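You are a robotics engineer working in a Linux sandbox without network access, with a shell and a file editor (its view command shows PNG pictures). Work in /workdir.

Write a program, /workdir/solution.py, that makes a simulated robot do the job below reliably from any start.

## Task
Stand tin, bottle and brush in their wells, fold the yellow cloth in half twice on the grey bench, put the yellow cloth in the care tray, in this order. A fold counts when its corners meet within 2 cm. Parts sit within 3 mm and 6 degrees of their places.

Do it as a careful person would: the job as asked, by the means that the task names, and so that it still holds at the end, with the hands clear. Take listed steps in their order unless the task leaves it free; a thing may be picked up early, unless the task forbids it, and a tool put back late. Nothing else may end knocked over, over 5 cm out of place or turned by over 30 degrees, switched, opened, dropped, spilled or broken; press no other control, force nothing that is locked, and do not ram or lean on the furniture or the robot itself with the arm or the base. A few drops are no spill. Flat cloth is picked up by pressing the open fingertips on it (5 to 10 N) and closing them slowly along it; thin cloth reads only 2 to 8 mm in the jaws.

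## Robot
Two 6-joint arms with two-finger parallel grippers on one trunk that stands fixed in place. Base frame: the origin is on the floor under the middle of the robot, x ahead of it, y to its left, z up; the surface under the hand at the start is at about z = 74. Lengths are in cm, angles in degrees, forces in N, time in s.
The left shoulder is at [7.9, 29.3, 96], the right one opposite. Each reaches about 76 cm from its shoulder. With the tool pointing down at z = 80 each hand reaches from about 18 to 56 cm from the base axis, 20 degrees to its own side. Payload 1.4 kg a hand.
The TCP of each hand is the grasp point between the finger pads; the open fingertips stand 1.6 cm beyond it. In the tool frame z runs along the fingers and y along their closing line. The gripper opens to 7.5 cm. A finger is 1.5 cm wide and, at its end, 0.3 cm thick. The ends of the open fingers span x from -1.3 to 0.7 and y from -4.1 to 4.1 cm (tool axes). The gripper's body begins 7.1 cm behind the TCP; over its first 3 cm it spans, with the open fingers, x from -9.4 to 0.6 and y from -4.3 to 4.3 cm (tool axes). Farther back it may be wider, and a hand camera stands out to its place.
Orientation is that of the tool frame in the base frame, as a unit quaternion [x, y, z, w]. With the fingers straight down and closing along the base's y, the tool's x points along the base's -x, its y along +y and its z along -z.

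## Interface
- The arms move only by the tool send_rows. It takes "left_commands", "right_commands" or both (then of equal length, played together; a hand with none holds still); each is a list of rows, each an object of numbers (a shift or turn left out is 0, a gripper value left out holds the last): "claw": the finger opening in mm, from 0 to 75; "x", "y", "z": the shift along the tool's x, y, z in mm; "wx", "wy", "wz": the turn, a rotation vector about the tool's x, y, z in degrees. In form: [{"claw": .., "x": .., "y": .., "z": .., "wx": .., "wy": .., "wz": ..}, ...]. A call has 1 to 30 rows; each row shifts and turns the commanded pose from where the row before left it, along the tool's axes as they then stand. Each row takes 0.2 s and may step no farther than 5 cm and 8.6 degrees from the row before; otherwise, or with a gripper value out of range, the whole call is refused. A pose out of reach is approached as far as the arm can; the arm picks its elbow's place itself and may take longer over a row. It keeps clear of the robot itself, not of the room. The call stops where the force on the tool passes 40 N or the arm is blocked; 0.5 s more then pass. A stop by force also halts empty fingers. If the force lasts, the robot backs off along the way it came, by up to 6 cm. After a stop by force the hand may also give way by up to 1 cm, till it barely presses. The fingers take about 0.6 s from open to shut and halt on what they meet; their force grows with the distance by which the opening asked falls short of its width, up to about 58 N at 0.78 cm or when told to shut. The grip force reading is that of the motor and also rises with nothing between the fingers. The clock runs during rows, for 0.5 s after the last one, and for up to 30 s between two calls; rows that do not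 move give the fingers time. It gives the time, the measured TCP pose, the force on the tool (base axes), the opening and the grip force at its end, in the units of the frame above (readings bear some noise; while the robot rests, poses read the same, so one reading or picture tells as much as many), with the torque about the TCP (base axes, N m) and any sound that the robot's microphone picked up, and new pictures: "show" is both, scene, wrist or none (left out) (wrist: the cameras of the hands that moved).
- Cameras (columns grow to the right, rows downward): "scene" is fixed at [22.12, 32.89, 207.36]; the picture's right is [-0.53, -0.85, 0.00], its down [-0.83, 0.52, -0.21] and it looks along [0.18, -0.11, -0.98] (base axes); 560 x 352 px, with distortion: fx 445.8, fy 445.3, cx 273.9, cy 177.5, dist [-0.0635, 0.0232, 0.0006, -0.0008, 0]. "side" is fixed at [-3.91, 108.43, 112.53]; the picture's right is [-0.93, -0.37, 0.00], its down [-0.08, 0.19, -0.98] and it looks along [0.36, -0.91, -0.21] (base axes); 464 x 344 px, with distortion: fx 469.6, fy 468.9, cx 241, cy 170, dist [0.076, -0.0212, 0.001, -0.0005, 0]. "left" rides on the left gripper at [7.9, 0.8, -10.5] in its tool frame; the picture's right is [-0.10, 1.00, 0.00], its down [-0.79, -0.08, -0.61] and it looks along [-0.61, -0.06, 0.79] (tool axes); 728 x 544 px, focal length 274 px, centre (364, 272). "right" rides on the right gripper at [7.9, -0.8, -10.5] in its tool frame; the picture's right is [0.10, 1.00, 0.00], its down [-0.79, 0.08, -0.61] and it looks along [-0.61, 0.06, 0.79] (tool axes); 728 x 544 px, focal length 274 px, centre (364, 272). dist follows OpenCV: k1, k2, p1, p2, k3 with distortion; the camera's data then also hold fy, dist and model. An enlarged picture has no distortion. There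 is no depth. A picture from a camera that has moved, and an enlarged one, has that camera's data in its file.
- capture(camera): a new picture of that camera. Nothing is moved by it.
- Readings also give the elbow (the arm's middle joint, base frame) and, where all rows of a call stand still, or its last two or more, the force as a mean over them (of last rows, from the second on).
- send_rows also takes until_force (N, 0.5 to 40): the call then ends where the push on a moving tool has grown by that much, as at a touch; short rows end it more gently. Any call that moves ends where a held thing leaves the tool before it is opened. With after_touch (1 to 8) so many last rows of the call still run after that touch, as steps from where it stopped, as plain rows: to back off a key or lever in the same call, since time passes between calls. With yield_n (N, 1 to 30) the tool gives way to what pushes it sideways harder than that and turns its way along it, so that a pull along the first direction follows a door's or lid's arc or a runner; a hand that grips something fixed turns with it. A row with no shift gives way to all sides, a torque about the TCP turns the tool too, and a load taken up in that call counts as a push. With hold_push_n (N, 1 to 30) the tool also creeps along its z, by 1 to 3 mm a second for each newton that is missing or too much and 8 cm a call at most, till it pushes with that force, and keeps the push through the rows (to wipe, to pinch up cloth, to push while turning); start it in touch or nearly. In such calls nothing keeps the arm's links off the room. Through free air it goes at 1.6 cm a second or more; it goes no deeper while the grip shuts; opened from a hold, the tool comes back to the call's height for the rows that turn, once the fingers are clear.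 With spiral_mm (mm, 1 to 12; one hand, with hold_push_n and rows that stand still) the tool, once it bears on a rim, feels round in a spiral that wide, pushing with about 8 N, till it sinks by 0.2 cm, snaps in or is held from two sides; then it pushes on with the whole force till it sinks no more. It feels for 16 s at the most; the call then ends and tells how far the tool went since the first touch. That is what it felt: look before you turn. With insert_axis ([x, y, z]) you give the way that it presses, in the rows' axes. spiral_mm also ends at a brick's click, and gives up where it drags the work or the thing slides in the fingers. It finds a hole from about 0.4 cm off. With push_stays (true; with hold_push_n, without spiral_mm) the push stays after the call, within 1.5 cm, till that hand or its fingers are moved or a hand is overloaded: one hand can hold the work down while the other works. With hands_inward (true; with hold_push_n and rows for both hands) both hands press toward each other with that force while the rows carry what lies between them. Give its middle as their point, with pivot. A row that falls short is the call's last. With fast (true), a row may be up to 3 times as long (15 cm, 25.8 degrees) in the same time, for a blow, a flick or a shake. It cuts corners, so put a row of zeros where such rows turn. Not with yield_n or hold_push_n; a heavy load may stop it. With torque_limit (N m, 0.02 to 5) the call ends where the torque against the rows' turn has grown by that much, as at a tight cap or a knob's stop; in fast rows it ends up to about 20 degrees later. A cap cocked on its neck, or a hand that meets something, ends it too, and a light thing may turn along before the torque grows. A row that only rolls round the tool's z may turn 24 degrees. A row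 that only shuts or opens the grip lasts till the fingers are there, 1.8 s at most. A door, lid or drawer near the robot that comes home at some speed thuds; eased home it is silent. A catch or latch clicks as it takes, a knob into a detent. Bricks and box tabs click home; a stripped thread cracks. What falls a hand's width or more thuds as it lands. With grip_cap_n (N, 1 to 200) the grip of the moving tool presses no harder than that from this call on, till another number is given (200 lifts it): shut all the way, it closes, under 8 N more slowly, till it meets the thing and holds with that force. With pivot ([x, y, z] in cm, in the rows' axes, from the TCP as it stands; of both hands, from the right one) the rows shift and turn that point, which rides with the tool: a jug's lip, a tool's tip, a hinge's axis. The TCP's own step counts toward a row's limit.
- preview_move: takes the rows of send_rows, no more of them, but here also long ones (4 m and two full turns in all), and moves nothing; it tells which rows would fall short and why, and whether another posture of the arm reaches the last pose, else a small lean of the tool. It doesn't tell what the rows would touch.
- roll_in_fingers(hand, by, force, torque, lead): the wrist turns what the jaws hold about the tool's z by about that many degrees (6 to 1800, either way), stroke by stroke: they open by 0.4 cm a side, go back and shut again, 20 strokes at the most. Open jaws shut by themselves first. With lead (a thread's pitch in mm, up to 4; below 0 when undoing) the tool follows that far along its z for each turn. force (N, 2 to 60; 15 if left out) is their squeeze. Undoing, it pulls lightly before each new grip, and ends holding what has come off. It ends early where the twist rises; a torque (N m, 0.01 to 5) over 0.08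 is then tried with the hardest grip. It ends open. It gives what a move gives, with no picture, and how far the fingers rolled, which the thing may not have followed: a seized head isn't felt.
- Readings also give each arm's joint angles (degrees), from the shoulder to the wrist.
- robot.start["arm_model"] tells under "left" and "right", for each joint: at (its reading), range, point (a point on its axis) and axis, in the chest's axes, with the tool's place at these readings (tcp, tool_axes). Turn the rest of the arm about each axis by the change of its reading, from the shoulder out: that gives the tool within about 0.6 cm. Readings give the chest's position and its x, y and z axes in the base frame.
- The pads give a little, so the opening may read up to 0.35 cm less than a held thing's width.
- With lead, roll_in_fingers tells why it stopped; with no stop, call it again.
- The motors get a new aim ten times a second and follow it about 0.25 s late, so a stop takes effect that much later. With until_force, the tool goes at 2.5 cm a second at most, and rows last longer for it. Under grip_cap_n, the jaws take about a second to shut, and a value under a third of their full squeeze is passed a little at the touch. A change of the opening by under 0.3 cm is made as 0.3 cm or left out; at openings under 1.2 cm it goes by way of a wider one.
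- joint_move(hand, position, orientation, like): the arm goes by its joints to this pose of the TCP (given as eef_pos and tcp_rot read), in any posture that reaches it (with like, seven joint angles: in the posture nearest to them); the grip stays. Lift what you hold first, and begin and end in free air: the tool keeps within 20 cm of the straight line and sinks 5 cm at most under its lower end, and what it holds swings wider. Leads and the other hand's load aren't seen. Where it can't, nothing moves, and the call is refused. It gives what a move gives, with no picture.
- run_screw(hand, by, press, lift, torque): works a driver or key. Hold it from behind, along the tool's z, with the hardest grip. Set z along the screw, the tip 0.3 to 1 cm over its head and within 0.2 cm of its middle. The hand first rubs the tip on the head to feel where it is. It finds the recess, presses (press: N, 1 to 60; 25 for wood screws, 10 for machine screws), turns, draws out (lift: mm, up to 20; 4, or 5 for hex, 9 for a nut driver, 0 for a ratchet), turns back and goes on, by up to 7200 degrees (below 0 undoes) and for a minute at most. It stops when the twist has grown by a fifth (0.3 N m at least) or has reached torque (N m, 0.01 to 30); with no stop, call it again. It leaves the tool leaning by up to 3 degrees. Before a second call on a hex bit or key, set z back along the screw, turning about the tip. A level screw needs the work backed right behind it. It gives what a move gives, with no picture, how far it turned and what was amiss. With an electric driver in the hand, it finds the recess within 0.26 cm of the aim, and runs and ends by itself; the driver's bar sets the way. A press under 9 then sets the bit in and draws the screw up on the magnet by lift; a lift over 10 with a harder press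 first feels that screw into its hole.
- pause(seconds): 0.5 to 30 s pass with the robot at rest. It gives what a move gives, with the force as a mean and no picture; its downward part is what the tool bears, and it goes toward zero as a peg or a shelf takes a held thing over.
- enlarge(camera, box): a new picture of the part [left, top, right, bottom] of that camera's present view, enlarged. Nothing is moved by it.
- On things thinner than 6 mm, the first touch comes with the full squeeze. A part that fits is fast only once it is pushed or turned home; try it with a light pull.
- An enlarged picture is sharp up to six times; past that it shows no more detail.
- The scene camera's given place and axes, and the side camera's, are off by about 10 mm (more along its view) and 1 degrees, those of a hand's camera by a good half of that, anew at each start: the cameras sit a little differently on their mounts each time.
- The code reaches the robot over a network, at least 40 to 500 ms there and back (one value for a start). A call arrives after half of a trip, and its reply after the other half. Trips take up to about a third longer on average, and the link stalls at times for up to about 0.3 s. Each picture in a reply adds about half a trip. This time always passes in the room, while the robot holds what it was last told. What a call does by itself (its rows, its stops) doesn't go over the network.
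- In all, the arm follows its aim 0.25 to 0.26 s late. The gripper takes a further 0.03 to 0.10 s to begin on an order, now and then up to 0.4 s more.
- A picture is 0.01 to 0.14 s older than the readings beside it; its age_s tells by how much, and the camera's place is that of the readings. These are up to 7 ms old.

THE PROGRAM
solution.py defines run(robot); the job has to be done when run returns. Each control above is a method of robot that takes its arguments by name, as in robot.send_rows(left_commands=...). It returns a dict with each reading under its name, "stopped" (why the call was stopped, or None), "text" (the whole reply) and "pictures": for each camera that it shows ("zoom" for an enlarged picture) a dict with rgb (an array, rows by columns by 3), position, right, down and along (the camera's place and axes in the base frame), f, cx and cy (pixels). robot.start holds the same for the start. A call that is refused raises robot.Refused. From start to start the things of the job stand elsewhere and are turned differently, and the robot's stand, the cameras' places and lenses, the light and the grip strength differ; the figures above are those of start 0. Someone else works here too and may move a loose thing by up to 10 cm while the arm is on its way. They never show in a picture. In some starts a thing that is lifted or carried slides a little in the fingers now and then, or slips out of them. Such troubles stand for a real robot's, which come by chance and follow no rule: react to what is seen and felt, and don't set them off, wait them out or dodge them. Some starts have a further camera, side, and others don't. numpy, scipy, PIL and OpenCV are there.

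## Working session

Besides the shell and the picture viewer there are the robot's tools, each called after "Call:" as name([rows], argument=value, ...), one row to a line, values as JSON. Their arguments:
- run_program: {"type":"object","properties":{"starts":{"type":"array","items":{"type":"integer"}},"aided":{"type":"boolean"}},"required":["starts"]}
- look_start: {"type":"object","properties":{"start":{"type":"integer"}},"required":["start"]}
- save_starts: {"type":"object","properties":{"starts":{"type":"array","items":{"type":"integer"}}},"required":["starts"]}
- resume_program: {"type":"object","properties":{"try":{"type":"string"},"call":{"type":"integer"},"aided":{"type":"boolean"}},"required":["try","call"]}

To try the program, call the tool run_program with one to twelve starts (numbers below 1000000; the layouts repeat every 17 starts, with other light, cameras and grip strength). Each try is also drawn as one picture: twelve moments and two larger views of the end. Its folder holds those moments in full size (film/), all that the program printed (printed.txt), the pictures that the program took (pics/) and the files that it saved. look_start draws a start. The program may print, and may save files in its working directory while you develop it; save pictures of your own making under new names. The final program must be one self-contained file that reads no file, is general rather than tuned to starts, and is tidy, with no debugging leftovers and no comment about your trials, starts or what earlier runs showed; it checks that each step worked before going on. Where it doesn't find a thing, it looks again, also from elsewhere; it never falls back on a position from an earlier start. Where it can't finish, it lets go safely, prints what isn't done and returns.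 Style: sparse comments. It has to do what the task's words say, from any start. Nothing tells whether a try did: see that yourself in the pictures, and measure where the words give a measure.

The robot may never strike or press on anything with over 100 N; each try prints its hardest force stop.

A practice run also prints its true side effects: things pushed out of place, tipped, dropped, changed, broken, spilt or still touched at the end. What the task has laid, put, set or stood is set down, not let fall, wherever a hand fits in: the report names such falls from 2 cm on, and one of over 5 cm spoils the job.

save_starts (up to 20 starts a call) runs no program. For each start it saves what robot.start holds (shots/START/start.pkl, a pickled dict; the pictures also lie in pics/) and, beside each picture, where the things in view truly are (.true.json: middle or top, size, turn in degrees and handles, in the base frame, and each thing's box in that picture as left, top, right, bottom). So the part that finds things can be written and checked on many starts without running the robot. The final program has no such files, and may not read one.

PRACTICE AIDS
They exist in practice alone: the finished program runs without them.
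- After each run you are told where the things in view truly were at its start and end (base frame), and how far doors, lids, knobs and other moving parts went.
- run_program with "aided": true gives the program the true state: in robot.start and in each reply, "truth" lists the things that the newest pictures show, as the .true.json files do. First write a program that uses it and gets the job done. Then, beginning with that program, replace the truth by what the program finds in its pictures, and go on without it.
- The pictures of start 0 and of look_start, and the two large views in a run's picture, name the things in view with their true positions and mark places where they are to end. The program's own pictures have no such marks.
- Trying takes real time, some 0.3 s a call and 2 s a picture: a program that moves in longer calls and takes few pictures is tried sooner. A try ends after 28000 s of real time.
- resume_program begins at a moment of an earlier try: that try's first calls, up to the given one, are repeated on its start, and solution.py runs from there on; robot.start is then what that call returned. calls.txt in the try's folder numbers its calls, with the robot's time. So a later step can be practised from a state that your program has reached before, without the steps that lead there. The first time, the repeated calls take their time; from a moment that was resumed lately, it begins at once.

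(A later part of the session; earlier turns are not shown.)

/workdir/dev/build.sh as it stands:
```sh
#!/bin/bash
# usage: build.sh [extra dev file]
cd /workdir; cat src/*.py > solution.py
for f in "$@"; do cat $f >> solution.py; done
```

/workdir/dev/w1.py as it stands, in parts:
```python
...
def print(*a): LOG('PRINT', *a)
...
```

```bash
cd /workdir && cp -r src bak/src_t && dev/build.sh && wc -l src/*.py solution.py && cat src/j_job.py src/i_folding.py
```

```text
   108 src/a_geometry.py
   161 src/b_pictures.py
    73 src/c_tray.py
   217 src/d_arm.py
   208 src/e_rig.py
   223 src/f_parts.py
   416 src/g_handling.py
    88 src/h_cloth.py
   487 src/i_folding.py
    55 src/j_job.py
  2036 solution.py
  4072 total
# ---------------------------------------------------------------- the job

STEPS = ["stand the tin in its well", "stand the bottle in its well", "stand the brush in its well",
         "fold the cloth once", "fold the cloth a second time", "put the cloth in the tray"]


def work(rig):
    """Does the steps in their order, and yields after each."""
    locate_tray(rig)
    park(rig, rig.left)
    survey(rig, rig.right)
    for part in rig.parts:
        stand_in_well(rig, part)
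        yield
    rise_clear(rig, rig.right)
    park(rig, rig.right)
    survey(rig, rig.left)
    corner = free_corner(rig)
    strip = fold_once(rig, corner + [5, 19, 0])
    yield
    stack = fold_again(rig, strip, corner + [3, 11.5, 0])
    yield
    lay_in_tray(rig, stack, corner + [13, 12, 0])
    if not is_in_tray(rig):
        raise Unfinished("the cloth does not lie within the tray")
    yield


def withdraw(rig):
    """Sets down whatever a hand still holds, and takes the hands clear."""
    for arm in rig.arms:
        if arm.squeezing and arm.opening > CLOTH_HELD:
            point = on_bench(tip_of(arm.pose))
            point[1] = min(point[1], 30)
            height = tip_of(arm.pose)[2] - BENCH
            rig.move({arm: [carried(arm, arm.pose[:3, :3], point + z * UP) for z in (height, 1.2)]}, step=0.5, until_force=8)
            rig.grip([arm], [arm.opening + 1.5] * 4)
        if tip_of(arm.pose)[2] < BENCH + SAFE_HEIGHT:
            rig.move({arm: [raised(arm, arm.pose, SAFE_HEIGHT + 2)]}, step=1.2)
        park(rig, arm)


def run(robot):
    rig, done = Rig(robot), 0
    try:
        for _ in work(rig):
            done += 1
    except (Unfinished, robot.Refused) as reason:
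        print("Not done: %s (%s)." % (", ".join(STEPS[done:]), reason))
    else:
        print("All steps are done.")
    try:
        withdraw(rig)
    except (Unfinished, robot.Refused) as reason:
        print("The hands could not be taken clear (%s)." % reason)
# ---------------------------------------------------------------- handling the cloth

AHEAD, LEFT = np.eye(3)[:2]
CLOTH_HELD, TAUT = 0.09, 0.5


class Press:
    """Hands that bear on the bench with a steady force."""

    def __init__(self, rig, poses, force):
        self.rig, self.poses, self.force = rig, dict(poses), force
        rig.move({arm: [shifted(pose, 1.3 * UP)] for arm, pose in poses.items()})
        rig.settle(list(poses), 0.15, 0.5, 3)
        rig.move({arm: [shifted(pose, 0.2 * UP)] for arm, pose in poses.items()}, step=0.5, rest=2)
        self.aims = {arm: arm.aim for arm in poses}
        for _ in range(7):
            if all(abs(force - arm.force[2]) < 1.3 for arm in poses):
                break
            self.adjust(0.0)
            rig.play({arm: [aim] * 3 for arm, aim in self.aims.items()})

    def adjust(self, gain):
        """Corrects the force, and takes out a share of what the fingertips trail behind."""
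        for arm, pose in self.poses.items():
            down = np.clip((self.force - arm.force[2]) / 14, -0.3, 0.35)
            # A leaning hand would skid forward as it is pressed down.
            back = -1.6 * down * (arm.force[2] > 2.0) * pose[:3, 2]
            aside = (back + gain * (tip_of(pose) - tip_of(arm.pose))) * [1, 1, 0]
            self.aims[arm] = shifted(self.aims[arm], aside - down * UP)

    def glide(self, shifts, shares, openings=None):
        aims = {arm: [shifted(self.aims[arm], share * shift) for share in shares] for arm, shift in shifts.items()}
        for arm, shift in shifts.items():
            self.aims[arm], self.poses[arm] = aims[arm][-1], shifted(self.poses[arm], shares[-1] * shift)
        self.rig.play(aims, None if openings is None else dict.fromkeys(aims, openings))

    def follow(self, paths):
        aims = {}
        for arm, path in paths.items():
            lead = self.aims[arm] @ inverse(arm.as_read(self.poses[arm]))
            aims[arm] = [lead @ arm.as_read(pose) for pose in path + path[-1:]]
            self.aims[arm], self.poses[arm] = aims[arm][-1], path[-1]
        self.rig.play(aims)

    def anchor(self):
        self.poses = {arm: tip_pose(tip_of(arm.pose), pose[:3, :3]) for arm, pose in self.poses.items()}

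    def shut(self, inward, lead=0.0):
        """Closes the fingers slowly: the inner ones stay, and the outer ones sweep in, led against their friction."""
        self.anchor()
        self.aims = {arm: shifted(self.aims[arm], lead * way) for arm, way in inward.items()}
        openings = np.arange(max(arm.opening for arm in inward) - 0.35, 1.25, -0.35)
        for first in range(0, len(openings), 5):
            part = list(openings[first:first + 5])
            self.adjust(0.7)
            self.glide({arm: 0.175 * (way - abs(self.poses[arm][2, 1]) * UP) for arm, way in inward.items()},
                       range(1, len(part) + 1), openings=part)
        self.adjust(0.7)
        self.rig.play({arm: [aim] * 4 for arm, aim in self.aims.items()}, dict.fromkeys(inward, [0]), grip_cap_n=200)

    def spread(self, inward, opening):
        """Opens the fingers slowly: the inner ones stay, and the outer ones draw the pinched cloth out flat."""
        self.anchor()
        openings = np.arange(1.3, opening + 0.1, 0.5)
        self.glide({arm: 0.5 * (abs(self.poses[arm][2, 1]) * UP - way) for arm, way in inward.items()},
                   list(openings) + [opening] * 3, list(openings))

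    def rise(self, height):
        self.anchor()
        for arm, pose in self.poses.items():
            arm.goal = arm.as_read(pose)
        self.rig.move({arm: [shifted(pose, height * UP)] for arm, pose in self.poses.items()}, step=0.8)


def hover(rig, poses, height, opening):
    """Brings empty hands above these poses."""
    for arm, pose in poses.items():
        change = change_of(arm.pose[:3, 3], pose @ inverse(arm.pose))
        if norm(change[3:5]) > 12 or norm(change[:3]) > 50:
            if tip_of(arm.pose)[2] < BENCH + 7:
                rig.move({arm: [raised(arm, arm.pose, 9)]})
            rig.jump(arm, raised(arm, pose, max(height, 14)))
    rig.move({arm: [raised(arm, pose, height)] for arm, pose in poses.items()}, opening=opening)


def look_at(rig, arm, points, yaw=0.0, lowest=14, opening=0):
    """Looks down on these points from as close by as shows them all."""
    middle, ahead = on_bench(np.mean(points, 0)), np.r_[heading(yaw), 0]
    inward = unit(on_bench(arm.foot) - middle)
    for height, lean, short, back in itertools.product(range(lowest, 30, 3), range(0, 31, 10), (0, 4, 8, 12), range(0, 21, 2)):
        pose = tip_pose(middle + height * UP - back * ahead + short * inward, pointing(yaw, lean))
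        right, down, along = apply(inverse(pose @ arm.camera_on_tool), points).T
        if (np.abs(right) < 1.25 * along).all() and (np.abs(down + 0.35 * along) < 0.6 * along).all() and arm.reaches(pose):
            hover(rig, {arm: pose}, height, opening)
            return rig.look(arm)
    raise Unfinished("the %s hand cannot look at the cloth" % arm.name)


def see_sheet(rig, arm, middle, length, width, ahead=0.0):
    """Finds the cloth near a place from above, as a sheet of about this size. Further views add what the fingers hide."""
    outline = np.zeros((0, 3))
    for spare, turned, opening in ((3, 0, 0), (3, 0, 7.4), (8, 20, 0), (8, -20, 7.4)):
        corners = np.mgrid[-1:2:2, -1:2:2, 0:1].reshape(3, -1).T * [width / 2 + spare, length / 2 + spare, 0]
        view = look_at(rig, arm, apply(flat(*middle[:2], ahead), corners), ahead + turned, opening=opening)
        outline = np.r_[outline, cloth_outline(view, 0.4)]
        if len(outline):
            sheet = Sheet(outline, ahead)
            if sheet.measures(length, width, 3.0):
                return sheet
            middle = sheet.middle
    raise Unfinished("the cloth was not seen lying as it should")


def find_edge(rig, guess, outward, doubt, yaw):
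    """A point on the bench's edge near a guess, seen by the left hand from afar and then from close by."""
    along = np.cross(UP, outward)
    for turned, height in ((0, 14), (15, 20), (-15, 17)):
        edge = bench_edge(look_at(rig, rig.left, [guess - doubt * outward, guess + doubt * outward], yaw + turned, height),
                          guess - 14 * along, guess + 14 * along, doubt)
        if edge:
            point = edge[0]
            close = bench_edge(look_at(rig, rig.left, [np.maximum(point, (26, 0, 0))], yaw, 5), point - 10 * along, point + 10 * along, 3.5)
            return (close or edge)[0]
    raise Unfinished("the bench's edge was not found")


def find_cloth(rig):
    """The open cloth, from the scene camera or else from the left hand."""
    for arm in rig.arms:
        park(rig, arm)
    for attempt in range(3):
        if attempt < 2:
            view = rig.overview(on_bench([48, 22]), 42 + 15 * attempt)
        else:
            view = look_at(rig, rig.left, [on_bench([20, 22]), on_bench([70, 22])])
        for outline in cloth_patches(view):
            sheet = Sheet(outline)
            if sheet.length > 20 and sheet.measures(sheet.width, sheet.length, 6):
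                return sheet
    raise Unfinished("the cloth was not found lying open")


def pressing_path(arm, points, angles):
    """Poses with the fingertips at these points, turned by these angles, that lean least to be in reach."""
    yaw = arm.toward(points.mean(0)) - angles.mean()
    for lean, turned in itertools.product(range(10, 41, 5), (0, -15, 15)):
        poses = [tip_pose(point, pointing(yaw + turned + angle, lean)) for point, angle in zip(points, angles)]
        if all(arm.reaches(pose, 0.6) for pose in (poses[0], poses[len(poses) // 2], poses[-1])):
            return poses
    return None


def steer_cloth(rig, sheet, middle, angle):
    """Turns the open cloth and slides it toward this middle, between two fingertips that keep it taut."""
    shares = np.linspace(0, 1, 4 * int(max(abs(angle) / 11, norm(middle - sheet.middle) / 3) + 1) + 1)
    # While the cloth lies askew, its corners need more room.
    askew = np.abs(np.sin(2 * np.radians(bearing(sheet.far) + shares * angle)))
    middles = middle + askew[:, None] * np.array([1.5, 3.5, 0])
    middles += (sheet.middle - middles[0]) * (1 - shares[:, None]) ** 1.5
    for radius, apart, spoke in itertools.product((13, 10), (180, 160, 140), (70, 60, 80, 50, 90, 40, 100)):
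        paths = {}
        for arm, first in zip(rig.arms, (spoke + 90 - apart / 2, spoke + 90 + apart / 2)):
            spokes = np.c_[heading(first + (shares - 0.5) * angle).T, 0 * shares]
            paths[arm] = pressing_path(arm, middles + (radius + TAUT * shares[:, None]) * spokes, shares * angle)
        if all(paths.values()):
            break
    else:
        raise Unfinished("the cloth lies out of reach")
    slide_along(rig, paths, 6)


def slide_along(rig, paths, rise, opening=0, force=4):
    """Slides the fingertips along these paths with a light push, and lifts them."""
    poses = {arm: path[0] for arm, path in paths.items()}
    hover(rig, poses, 3, opening)
    press = Press(rig, poses, force)
    for first in range(1, len(paths[rig.left]) + 1, 4):
        press.adjust(0.5)
        press.follow({arm: (path[first:first + 4] + path[-1:] * 3)[:4] for arm, path in paths.items()})
    press.rise(rise)


def square_cloth(rig, middle):
    """Brings the open cloth square to the robot around this middle."""
    for attempt in range(6):
        sheet = find_cloth(rig)
        if abs(bearing(sheet.far)) < 5 + attempt and norm(sheet.middle - middle) < 3 + attempt / 2:
            return sheet
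        steer_cloth(rig, sheet, middle, -bearing(sheet.far))
    return find_cloth(rig)


def scoop_pose(arm, edge, inward, yaw, depth, thickness, leans):
    """One fingertip on the bench just outside an edge of the cloth, and the other this deep on the cloth."""
    middle = on_bench(edge, thickness / 2) + (depth - 0.7) / 2 * inward
    tilt = turn(np.degrees(thickness / (depth + 0.7)) * np.cross(inward, UP))
    for margin, lean in itertools.product((1.0, 0.4), leans):
        pose = tip_pose(middle, tilt @ pointing(yaw, lean))
        if all(arm.reaches(shifted(pose, ahead * inward + height * UP), margin) for ahead in (0, 2) for height in (-0.5, 4)):
            return pose
    raise Unfinished("the cloth is out of the %s arm's reach" % arm.name)


def let_cloth_go(rig, inward, opening=4.0):
    """Opens the outer fingers, which lays the held edge out flat, and lifts the hands."""
    openings = [1.3] + list(np.arange(1.8, opening + 0.1, 0.5))
    widths = openings + openings[-1:] * 3
    rig.play({arm: [shifted(arm.aim, -width / 2 * way) for width in widths] for arm, way in inward.items()},
             dict.fromkeys(inward, openings))
    paths = {}
    for arm, way in inward.items():
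        pose = shifted(arm.as_true(arm.goal, arm.errors), -opening / 2 * way)
        arm.goal, paths[arm] = arm.as_read(pose), [raised(arm, shifted(pose, -1.5 * way), 8)]
    rig.move(paths, step=1.0)


# ---------------------------------------------------------------- the first fold

CORNER_INSET, CORNER_DEPTH = 2.3, 3.7
# How far the cloth's edge ends up beyond the fingers that held it.
HEM = {"left": 3.85, "right": 3.6}


def take_corners(rig, corners):
    """Pinches up the cloth's near corners with hands that face each other. Returns their poses, or None."""
    def scoops():
        across = unit(corners[rig.left] - corners[rig.right])
        inward = np.cross(across, UP)
        return inward, {arm: scoop_pose(arm, corner - arm.side * CORNER_INSET * across, inward, bearing(-arm.side * across),
                                        CORNER_DEPTH, 0.12, (10, 15, 20, 25, 30, 35, 5, 0)) for arm, corner in corners.items()}

    inward, poses = scoops()
    hover(rig, poses, 5, CORNER_DEPTH + 0.7)
    for arm in rig.arms:
        corners[arm] = cloth_corner(rig.look(arm), corners[arm], unit(arm.side * np.cross(UP, inward) - inward), 5)
        if corners[arm] is None:
            return None
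    inward, poses = scoops()
    press = Press(rig, poses, 7)
    press.shut(dict.fromkeys(rig.arms, inward))
    press.rise(4)
    if min(arm.opening for arm in rig.arms) > CLOTH_HELD:
        return press.poses
    rig.move({arm: [shifted(pose, 1.2 * UP)] for arm, pose in press.poses.items()})
    let_cloth_go(rig, dict.fromkeys(rig.arms, inward))
    return None


def lay_in_two(rig, poses, place, size):
    """Lets the cloth hang, lays its lower half from this place on, and brings the held half back over it.

    Returns the middle of the strip, or None if the cloth had to be laid out open again.
    """
    line = tip_of(poses[rig.left]) - tip_of(poses[rig.right])
    span, drop = norm(line[:2]), size - CORNER_DEPTH + 0.7
    rotations = {arm: turn([0, 0, 90 - bearing(line)]) @ pose[:3, :3] for arm, pose in poses.items()}

    def follow(way, path, **options):
        rig.move({arm: [carried(arm, rotations[arm], points[arm] + out * way + height * UP) for out, height in path]
                  for arm in rig.arms}, **options)

    points = {arm: place + arm.side * span / 2 * LEFT for arm in rig.arms}
    rig.move({arm: [raised(arm, shifted(pose, 5 * AHEAD), 15)] for arm, pose in poses.items()}, step=1.5, rest=0)
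    follow(AHEAD, [(6, 26), (0, drop + 2.5)], step=1.5, rest=6)
    follow(AHEAD, [(2, drop - 0.2), (6.5, drop - 3), (17.5, drop - 13.5)], step=1.2, rest=0)
    corners = {arm: place + arm.side * size / 2 * LEFT for arm in rig.arms}
    way, seen = AHEAD, set()
    for stop, radius in (((10, 10.5), 7), ((5, 6.8), 3)):
        follow(way, [stop], step=1.0)
        for arm in rig.arms:
            corner = cloth_corner(rig.look(arm), corners[arm], unit(arm.side * LEFT - AHEAD), radius if arm in seen else 7)
            if corner is not None:
                corners[arm] = corner
                seen.add(arm)
        across, middle = unit(corners[rig.left] - corners[rig.right]), sum(corners.values()) / 2
        way = np.cross(across, UP)
        points = {arm: middle + (arm.side * (span + 0.3) / 2 + 0.4) * across + HEM[arm.name] * way for arm in rig.arms}
    if len(seen) < 2 or min(arm.opening for arm in rig.arms) < CLOTH_HELD:
        follow(AHEAD, [(15, 11), (drop - 5, 4), (drop - 2.5, 1.8)], step=1.2)
        let_cloth_go(rig, dict.fromkeys(rig.arms, -AHEAD))
        return None
    follow(way, [(2.5, 4.7), (0.5, 3.6), (0, 3.0)], step=1.0)
    rig.settle(rig.arms, 0.15, 1.0, 2)
    let_cloth_go(rig, dict.fromkeys(rig.arms, way), CORNER_DEPTH + 0.3)
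    return middle + size / 4 * way


def fold_once(rig, place):
    """Folds the open cloth so that its edges meet at this place. Returns the strip."""
    for attempt in range(4):
        sheet = square_cloth(rig, place + 15 * AHEAD)
        size = max(sheet.length, sheet.width)
        poses = take_corners(rig, dict(zip(rig.arms, sheet.corners)))
        middle = None if poses is None else lay_in_two(rig, poses, place, size)
        if middle is not None:
            park(rig, rig.right)
            return see_sheet(rig, rig.left, middle, size, size / 2)
    raise Unfinished("the cloth could not be folded once")


# ---------------------------------------------------------------- the second fold

STRIP_BEARING, END_INSET, END_DEPTH, END_HEM = 12, 7.2, 4.2, 2.95


def pat(rig, arm, points):
    """Presses wrinkles flat at these points with the shut fingertips."""
    poses = [carried(arm, pointing(arm.toward(point)), on_bench(point, 0.25)) for point in points]
    hover(rig, {arm: poses[0]}, 4, 0)
    for pose in poses:
        rig.move({arm: [shifted(pose, 2.5 * UP)]})
        rig.settle([arm], 0.25, 1.0, 1)
        rig.move({arm: [shifted(pose, height * UP) for height in (-0.6, -0.6, -0.6, 2.5)]}, step=0.7, rest=0)
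    rig.move({arm: [shifted(poses[-1], 6 * UP)]}, rest=0)


def turning_places(sheet, middle, angle):
    """The shares and places of a sheet that turns by this angle, going ahead early and sideways late to this middle."""
    shares = np.linspace(0, 1, 4 * int(max(abs(angle) / 11, norm(middle - sheet.middle) / 3) + 1) + 1)
    shifts = (middle - sheet.middle)[:2] * np.c_[1 - (1 - shares) ** 2, shares ** 2]
    return [(share, flat(*sheet.middle[:2] + shift, bearing(sheet.far) + share * angle)) for share, shift in zip(shares, shifts)]


def turn_strip(rig, strip, middle, angle):
    """Turns the strip clockwise and slides it to this middle, with a fingertip near each end."""
    paths = {arm: [carried(arm, pointing(yaw + part * share * angle, 25), apply(place, [ahead, arm.side * (11.5 + TAUT * share), 0]))
                   for share, place in turning_places(strip, middle, angle)]
             for arm, ahead, yaw, part in ((rig.left, 1.5, 20, 0.8), (rig.right, -1.5, 95, 0.5))}
    slide_along(rig, paths, 2)
    rig.move({rig.right: [shifted(rig.right.pose, 6 * UP - 12 * LEFT)]}, rest=0)


def take_end(rig, strip):
    """Pinches up the middle of the strip's near end with the left hand. Returns the hand's pose, or None."""
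    arm, way, edge = rig.left, strip.far, strip.corners[0] + END_INSET * strip.right

    def scoop():
        return scoop_pose(arm, edge, way, bearing(strip.right), END_DEPTH, 0.25, (15, 10, 20, 5, 25, 0, 30, 35))

    for aside, height in ((0, 5), (2, 7)):
        hover(rig, {arm: shifted(scoop(), -aside * strip.right)}, height, END_DEPTH + 0.7)
        view = rig.look(arm)
        corner = cloth_corner(view, strip.corners[0], -unit(strip.right + way), 5)
        side = fit_side(cloth_outline(view), edge - 4 * strip.right, edge + 3 * strip.right, 2.5)
        if corner is not None and side is not None:
            break
    else:
        return None
    edge = crossing(side, (corner + END_INSET * strip.right, way))
    press = Press(rig, {arm: scoop()}, 11)
    press.shut({arm: way})
    press.rise(4)
    if arm.opening > CLOTH_HELD:
        return press.poses[arm]
    let_cloth_go(rig, {arm: way})
    return None


def fold_over(rig, pose, strip, nearest):
    """Draws the strip back by its held end, and lays that end on the other. Returns the open corner, or None."""
    arm, way, across = rig.left, strip.far, -strip.right
    corner, radius = strip.corners[3] - (max(tip_of(pose)[0] - nearest, 0) / way[0] + 1.0) * way, 9

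    def follow(path, **options):
        rig.move({arm: [carried(arm, turn(roll * across) @ pose[:3, :3], corner - END_INSET * across - short * way + height * UP)
                        for short, height, roll in path]}, **options)

    follow([(strip.width - END_DEPTH - 1.2, 6, 0), (17, 7.5, 6)], step=1.2, rest=0)
    for stop in ((12, 7.5, 14), (END_HEM + 3.5, 5.5, 20)):
        follow([stop], step=1.0)
        seen = cloth_corner(rig.look(arm), corner, unit(across + way), radius)
        if seen is not None:
            corner, radius = seen, 3
    if arm.opening < CLOTH_HELD:
        return None
    follow([(END_HEM + 1.2, 3.0, 20), (END_HEM, 2.0, 20)], step=1.0)
    rig.settle([arm], 0.15, 1.0, 2)
    rig.grip([arm], [1.3, 1.8, 1.8])
    follow([(END_HEM - 1.3, 2.0, 0)], step=1.0, opening=3.5, rest=4)
    # The inner finger tips the standing hem over as it leaves.
    follow([(0, 1.1, 0), (-2, 1.1, 0), (-2.5, 6, 0)], step=0.7)
    return corner


def smooth_hem(rig, point, way):
    """Pins the stack at this point with one finger, and strokes the hem flat with the other."""
    arm = rig.left
    pose = carried(arm, turn(-3 * np.cross(UP, way)) @ pointing(bearing(way) - 90, 15), on_bench(point, 0.4))
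    hover(rig, {arm: pose}, 4, 0)
    press = Press(rig, {arm: pose}, 5)
    press.spread({arm: -way}, 6.0)
    press.rise(5)


def fold_again(rig, strip, place):
    """Turns the strip to point ahead from this place, and folds it in half. Returns the stack."""
    length, width = strip.length, strip.width
    pat(rig, rig.left, [strip.corners[k] + 2.3 * strip.far + aside * strip.right for k, aside in ((1, -2), (0, 2))])
    middle = place + 16.5 * np.r_[heading(STRIP_BEARING), 0]
    turn_strip(rig, strip, middle, STRIP_BEARING - 90 - bearing(strip.far))
    park(rig, rig.right)
    for attempt in range(4):
        strip = Sheet(see_sheet(rig, rig.left, middle, length, width, STRIP_BEARING - 90).outline, STRIP_BEARING)
        pose = take_end(rig, strip)
        corner = None if pose is None else fold_over(rig, pose, strip, max(place[0] - 10.5, 21))
        if corner is not None:
            smooth_hem(rig, corner + 2.5 * strip.right - 4.0 * strip.far, strip.far)
            return see_sheet(rig, rig.left, corner + width / 2 * (strip.right - strip.far), width, length / 2, STRIP_BEARING)
        middle = strip.middle
    raise Unfinished("the cloth could not be folded a second time")


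# ---------------------------------------------------------------- laying the cloth in the tray

TIP_DEPTH = 4.5


def turn_stack(rig, stack, middle, angle):
    """Turns the stack under the open fingertips of the left hand, and slides it to this middle."""
    arm, places = rig.left, turning_places(stack, middle, angle)
    yaw = arm.toward(middle) - angle / 2
    for lean in range(0, 31, 5):
        path = [tip_pose(apply(place, 0.5 * UP), pointing(yaw + share * angle, lean)) for share, place in places]
        if all(arm.reaches(pose, 0.6) for pose in path):
            return slide_along(rig, {arm: path}, 4, 7.4, 6)
    raise Unfinished("the folded cloth lies out of reach")


def take_tip(rig, arm, stack):
    """Pinches up the stack's far right corner. Returns whether it is held."""
    corner, inward = stack.corners[2], -unit(stack.right + stack.far)

    def scoop():
        return scoop_pose(arm, corner, inward, bearing(inward) - 90, TIP_DEPTH, 0.3, range(0, 41, 5))

    hover(rig, {arm: scoop()}, 6, TIP_DEPTH + 0.7)
    rig.settle([arm], 0.2, 0.7, 2)
    outline = cloth_outline(rig.look(arm), 0.4)
    near = outline[np.linalg.norm(outline - corner, axis=1) < 3.5]
    if len(near) > 15:
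        corner = corner + ((near - corner) @ inward).min() * inward
    press = Press(rig, {arm: scoop()}, 11)
    press.shut({arm: inward}, 0.7)
    press.rise(2.5)
    if arm.opening < CLOTH_HELD:
        let_cloth_go(rig, {arm: inward})
        return False
    return True


def lay_in_tray(rig, stack, place):
    """Turns the stack's open corner to the tray, tows it by that corner over the rim, and lays it down in the bay."""
    arm, size = rig.right, (stack.length + stack.width) / 2
    turn_stack(rig, stack, place, 90 - bearing(stack.far))
    park(rig, rig.left)
    for attempt in range(3):
        stack = see_sheet(rig, arm, place, size, size)
        if take_tip(rig, arm, stack):
            break
    else:
        raise Unfinished("the folded cloth could not be picked up")
    change = rig.tray @ flat(*CLOTH_BAY, 0, 0) @ inverse(flat(*stack.middle[:2], bearing(stack.far)))
    end = apply(change, on_bench(tip_of(arm.pose))) + rig.tray[:3, :3] @ [-0.4, -1.3, TRAY_FLOOR]
    rotation, way = change[:3, :3] @ pointing(bearing(arm.pose[:3, 1]) - 90, 10), unit(rig.tray[:3, 0] - rig.tray[:3, 1])
    rig.move({arm: [raised(arm, shifted(arm.pose, 0.5 * way), 4.5)]}, step=1.0, rest=0)
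    rig.move({arm: [carried(arm, rotation, end - back * turn([0, 0, 15]) @ way + height * UP)
                    for back, height in ((13, 4.5), (4, 4.2), (1.5, 3.2), (0, 1.8))]}, step=1.2)
    rig.settle([arm], 0.2, 1.0, 2)
    rig.grip([arm], [1.5, 2.5, 3, 3])
    rig.move({arm: [raised(arm, shifted(arm.pose, 0.5 * way), 14)]}, step=1.2)


def is_in_tray(rig):
    middle = apply(rig.tray, np.r_[CLOTH_BAY, 0])
    view = look_at(rig, rig.right, apply(flat(*middle[:2]), np.mgrid[-11:12:22, -11:12:22, 0:1].reshape(3, -1).T))
    tray = tray_in(rig, view)
    outline = apply(inverse(rig.tray if tray is None else tray), cloth_outline(view, 1.2))
    return len(outline) > 100 and (np.abs(outline[:, :2] - CLOTH_BAY) < 11).all()


def free_corner(rig):
    """The near right corner of the free part of the bench, between its edge and the tray."""
    near = find_edge(rig, on_bench([27, 22]), -AHEAD, 12, -70)[0]
    rim = apply(rig.tray, rectangle(TRAY_HALF, 2)[0] @ np.eye(3)[:2])[:, 1].max()
    return on_bench([max(near, 26), max(rim, -7)])
```

```bash
cd /workdir && cat > dev/undef.py <<'EOF'
import ast, builtins, sys, symtable
src=open('solution.py').read()
tree=ast.parse(src)
top=symtable.symtable(src,'s','exec')
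glob={s.get_name() for s in top.get_symbols() if s.is_assigned() or s.is_imported() or s.is_namespace()}
used=set()
def walk(t):
    for s in t.get_symbols():
        if s.is_global() and s.is_referenced() or (t is top and s.is_referenced()):
            used.add(s.get_name())
            if s.get_name() not in glob and not hasattr(builtins,s.get_name()): print('undefined',s.get_name(),t.get_name())
        if t is not top and s.is_local() and not s.is_referenced() and not s.is_parameter() and s.get_name() not in('_',) and t.get_type()=='function' :
            kids=[c for c in t.get_children()]
            def refs(c): return any(x.get_name()==s.get_name() and x.is_free() for x in c.get_symbols()) or any(refs(k) for k in c.get_children())
            if not any(refs(c) for c in kids): print('unused local',s.get_name(),t.get_name())
    for c in t.get_children(): walk(c)
walk(top)
print('unused globals',sorted(glob-used))
attrs={n.attr for n in ast.walk(tree) if isinstance(n,ast.Attribute) and isinstance(n.ctx,ast.Load)}
for c in tree.body:
    if isinstance(c,ast.ClassDef):
        for f in c.body:
            if isinstance(f,ast.FunctionDef) and f.name not in attrs and not f.name.startswith('__'): print('unused method',c.name,f.name)
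st={n.attr for n in ast.walk(tree) if isinstance(n,ast.Attribute) and isinstance(n.ctx,ast.Store)}
print('stored never read',st-attrs)
print('max line',max(map(len,src.splitlines())))
EOF
python3 dev/undef.py
```

```text
unused local where colours
unused local piece hand_blocks
unused local finger hand_points
unused local angles arc_to
unused local to_tray add_sighting
unused local pose move
unused local passed move
unused local attempt locate_tray
unused local normals block_skin
unused local one block_skin
unused local area block_skin
unused local outline hull
unused local scale fit
unused local index search
unused local labels patches
unused local steps seen_near
unused local attempt carry
unused local attempt stand_in_well
unused local sides __init__
unused local lead follow
unused local yaw pressing_path
unused local lean pressing_path
unused local turned pressing_path
unused local first slide_along
unused local widths let_cloth_go
unused local span lay_in_two
unused local attempt fold_once
unused local ahead turn_strip
unused local yaw turn_strip
unused local part turn_strip
unused local attempt fold_again
unused local yaw turn_stack
unused local lean turn_stack
unused local attempt lay_in_tray
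unused local end lay_in_tray
unused local rotation lay_in_tray
unused globals ['run']
stored never read {'change', 'torque'}
max line 140
```

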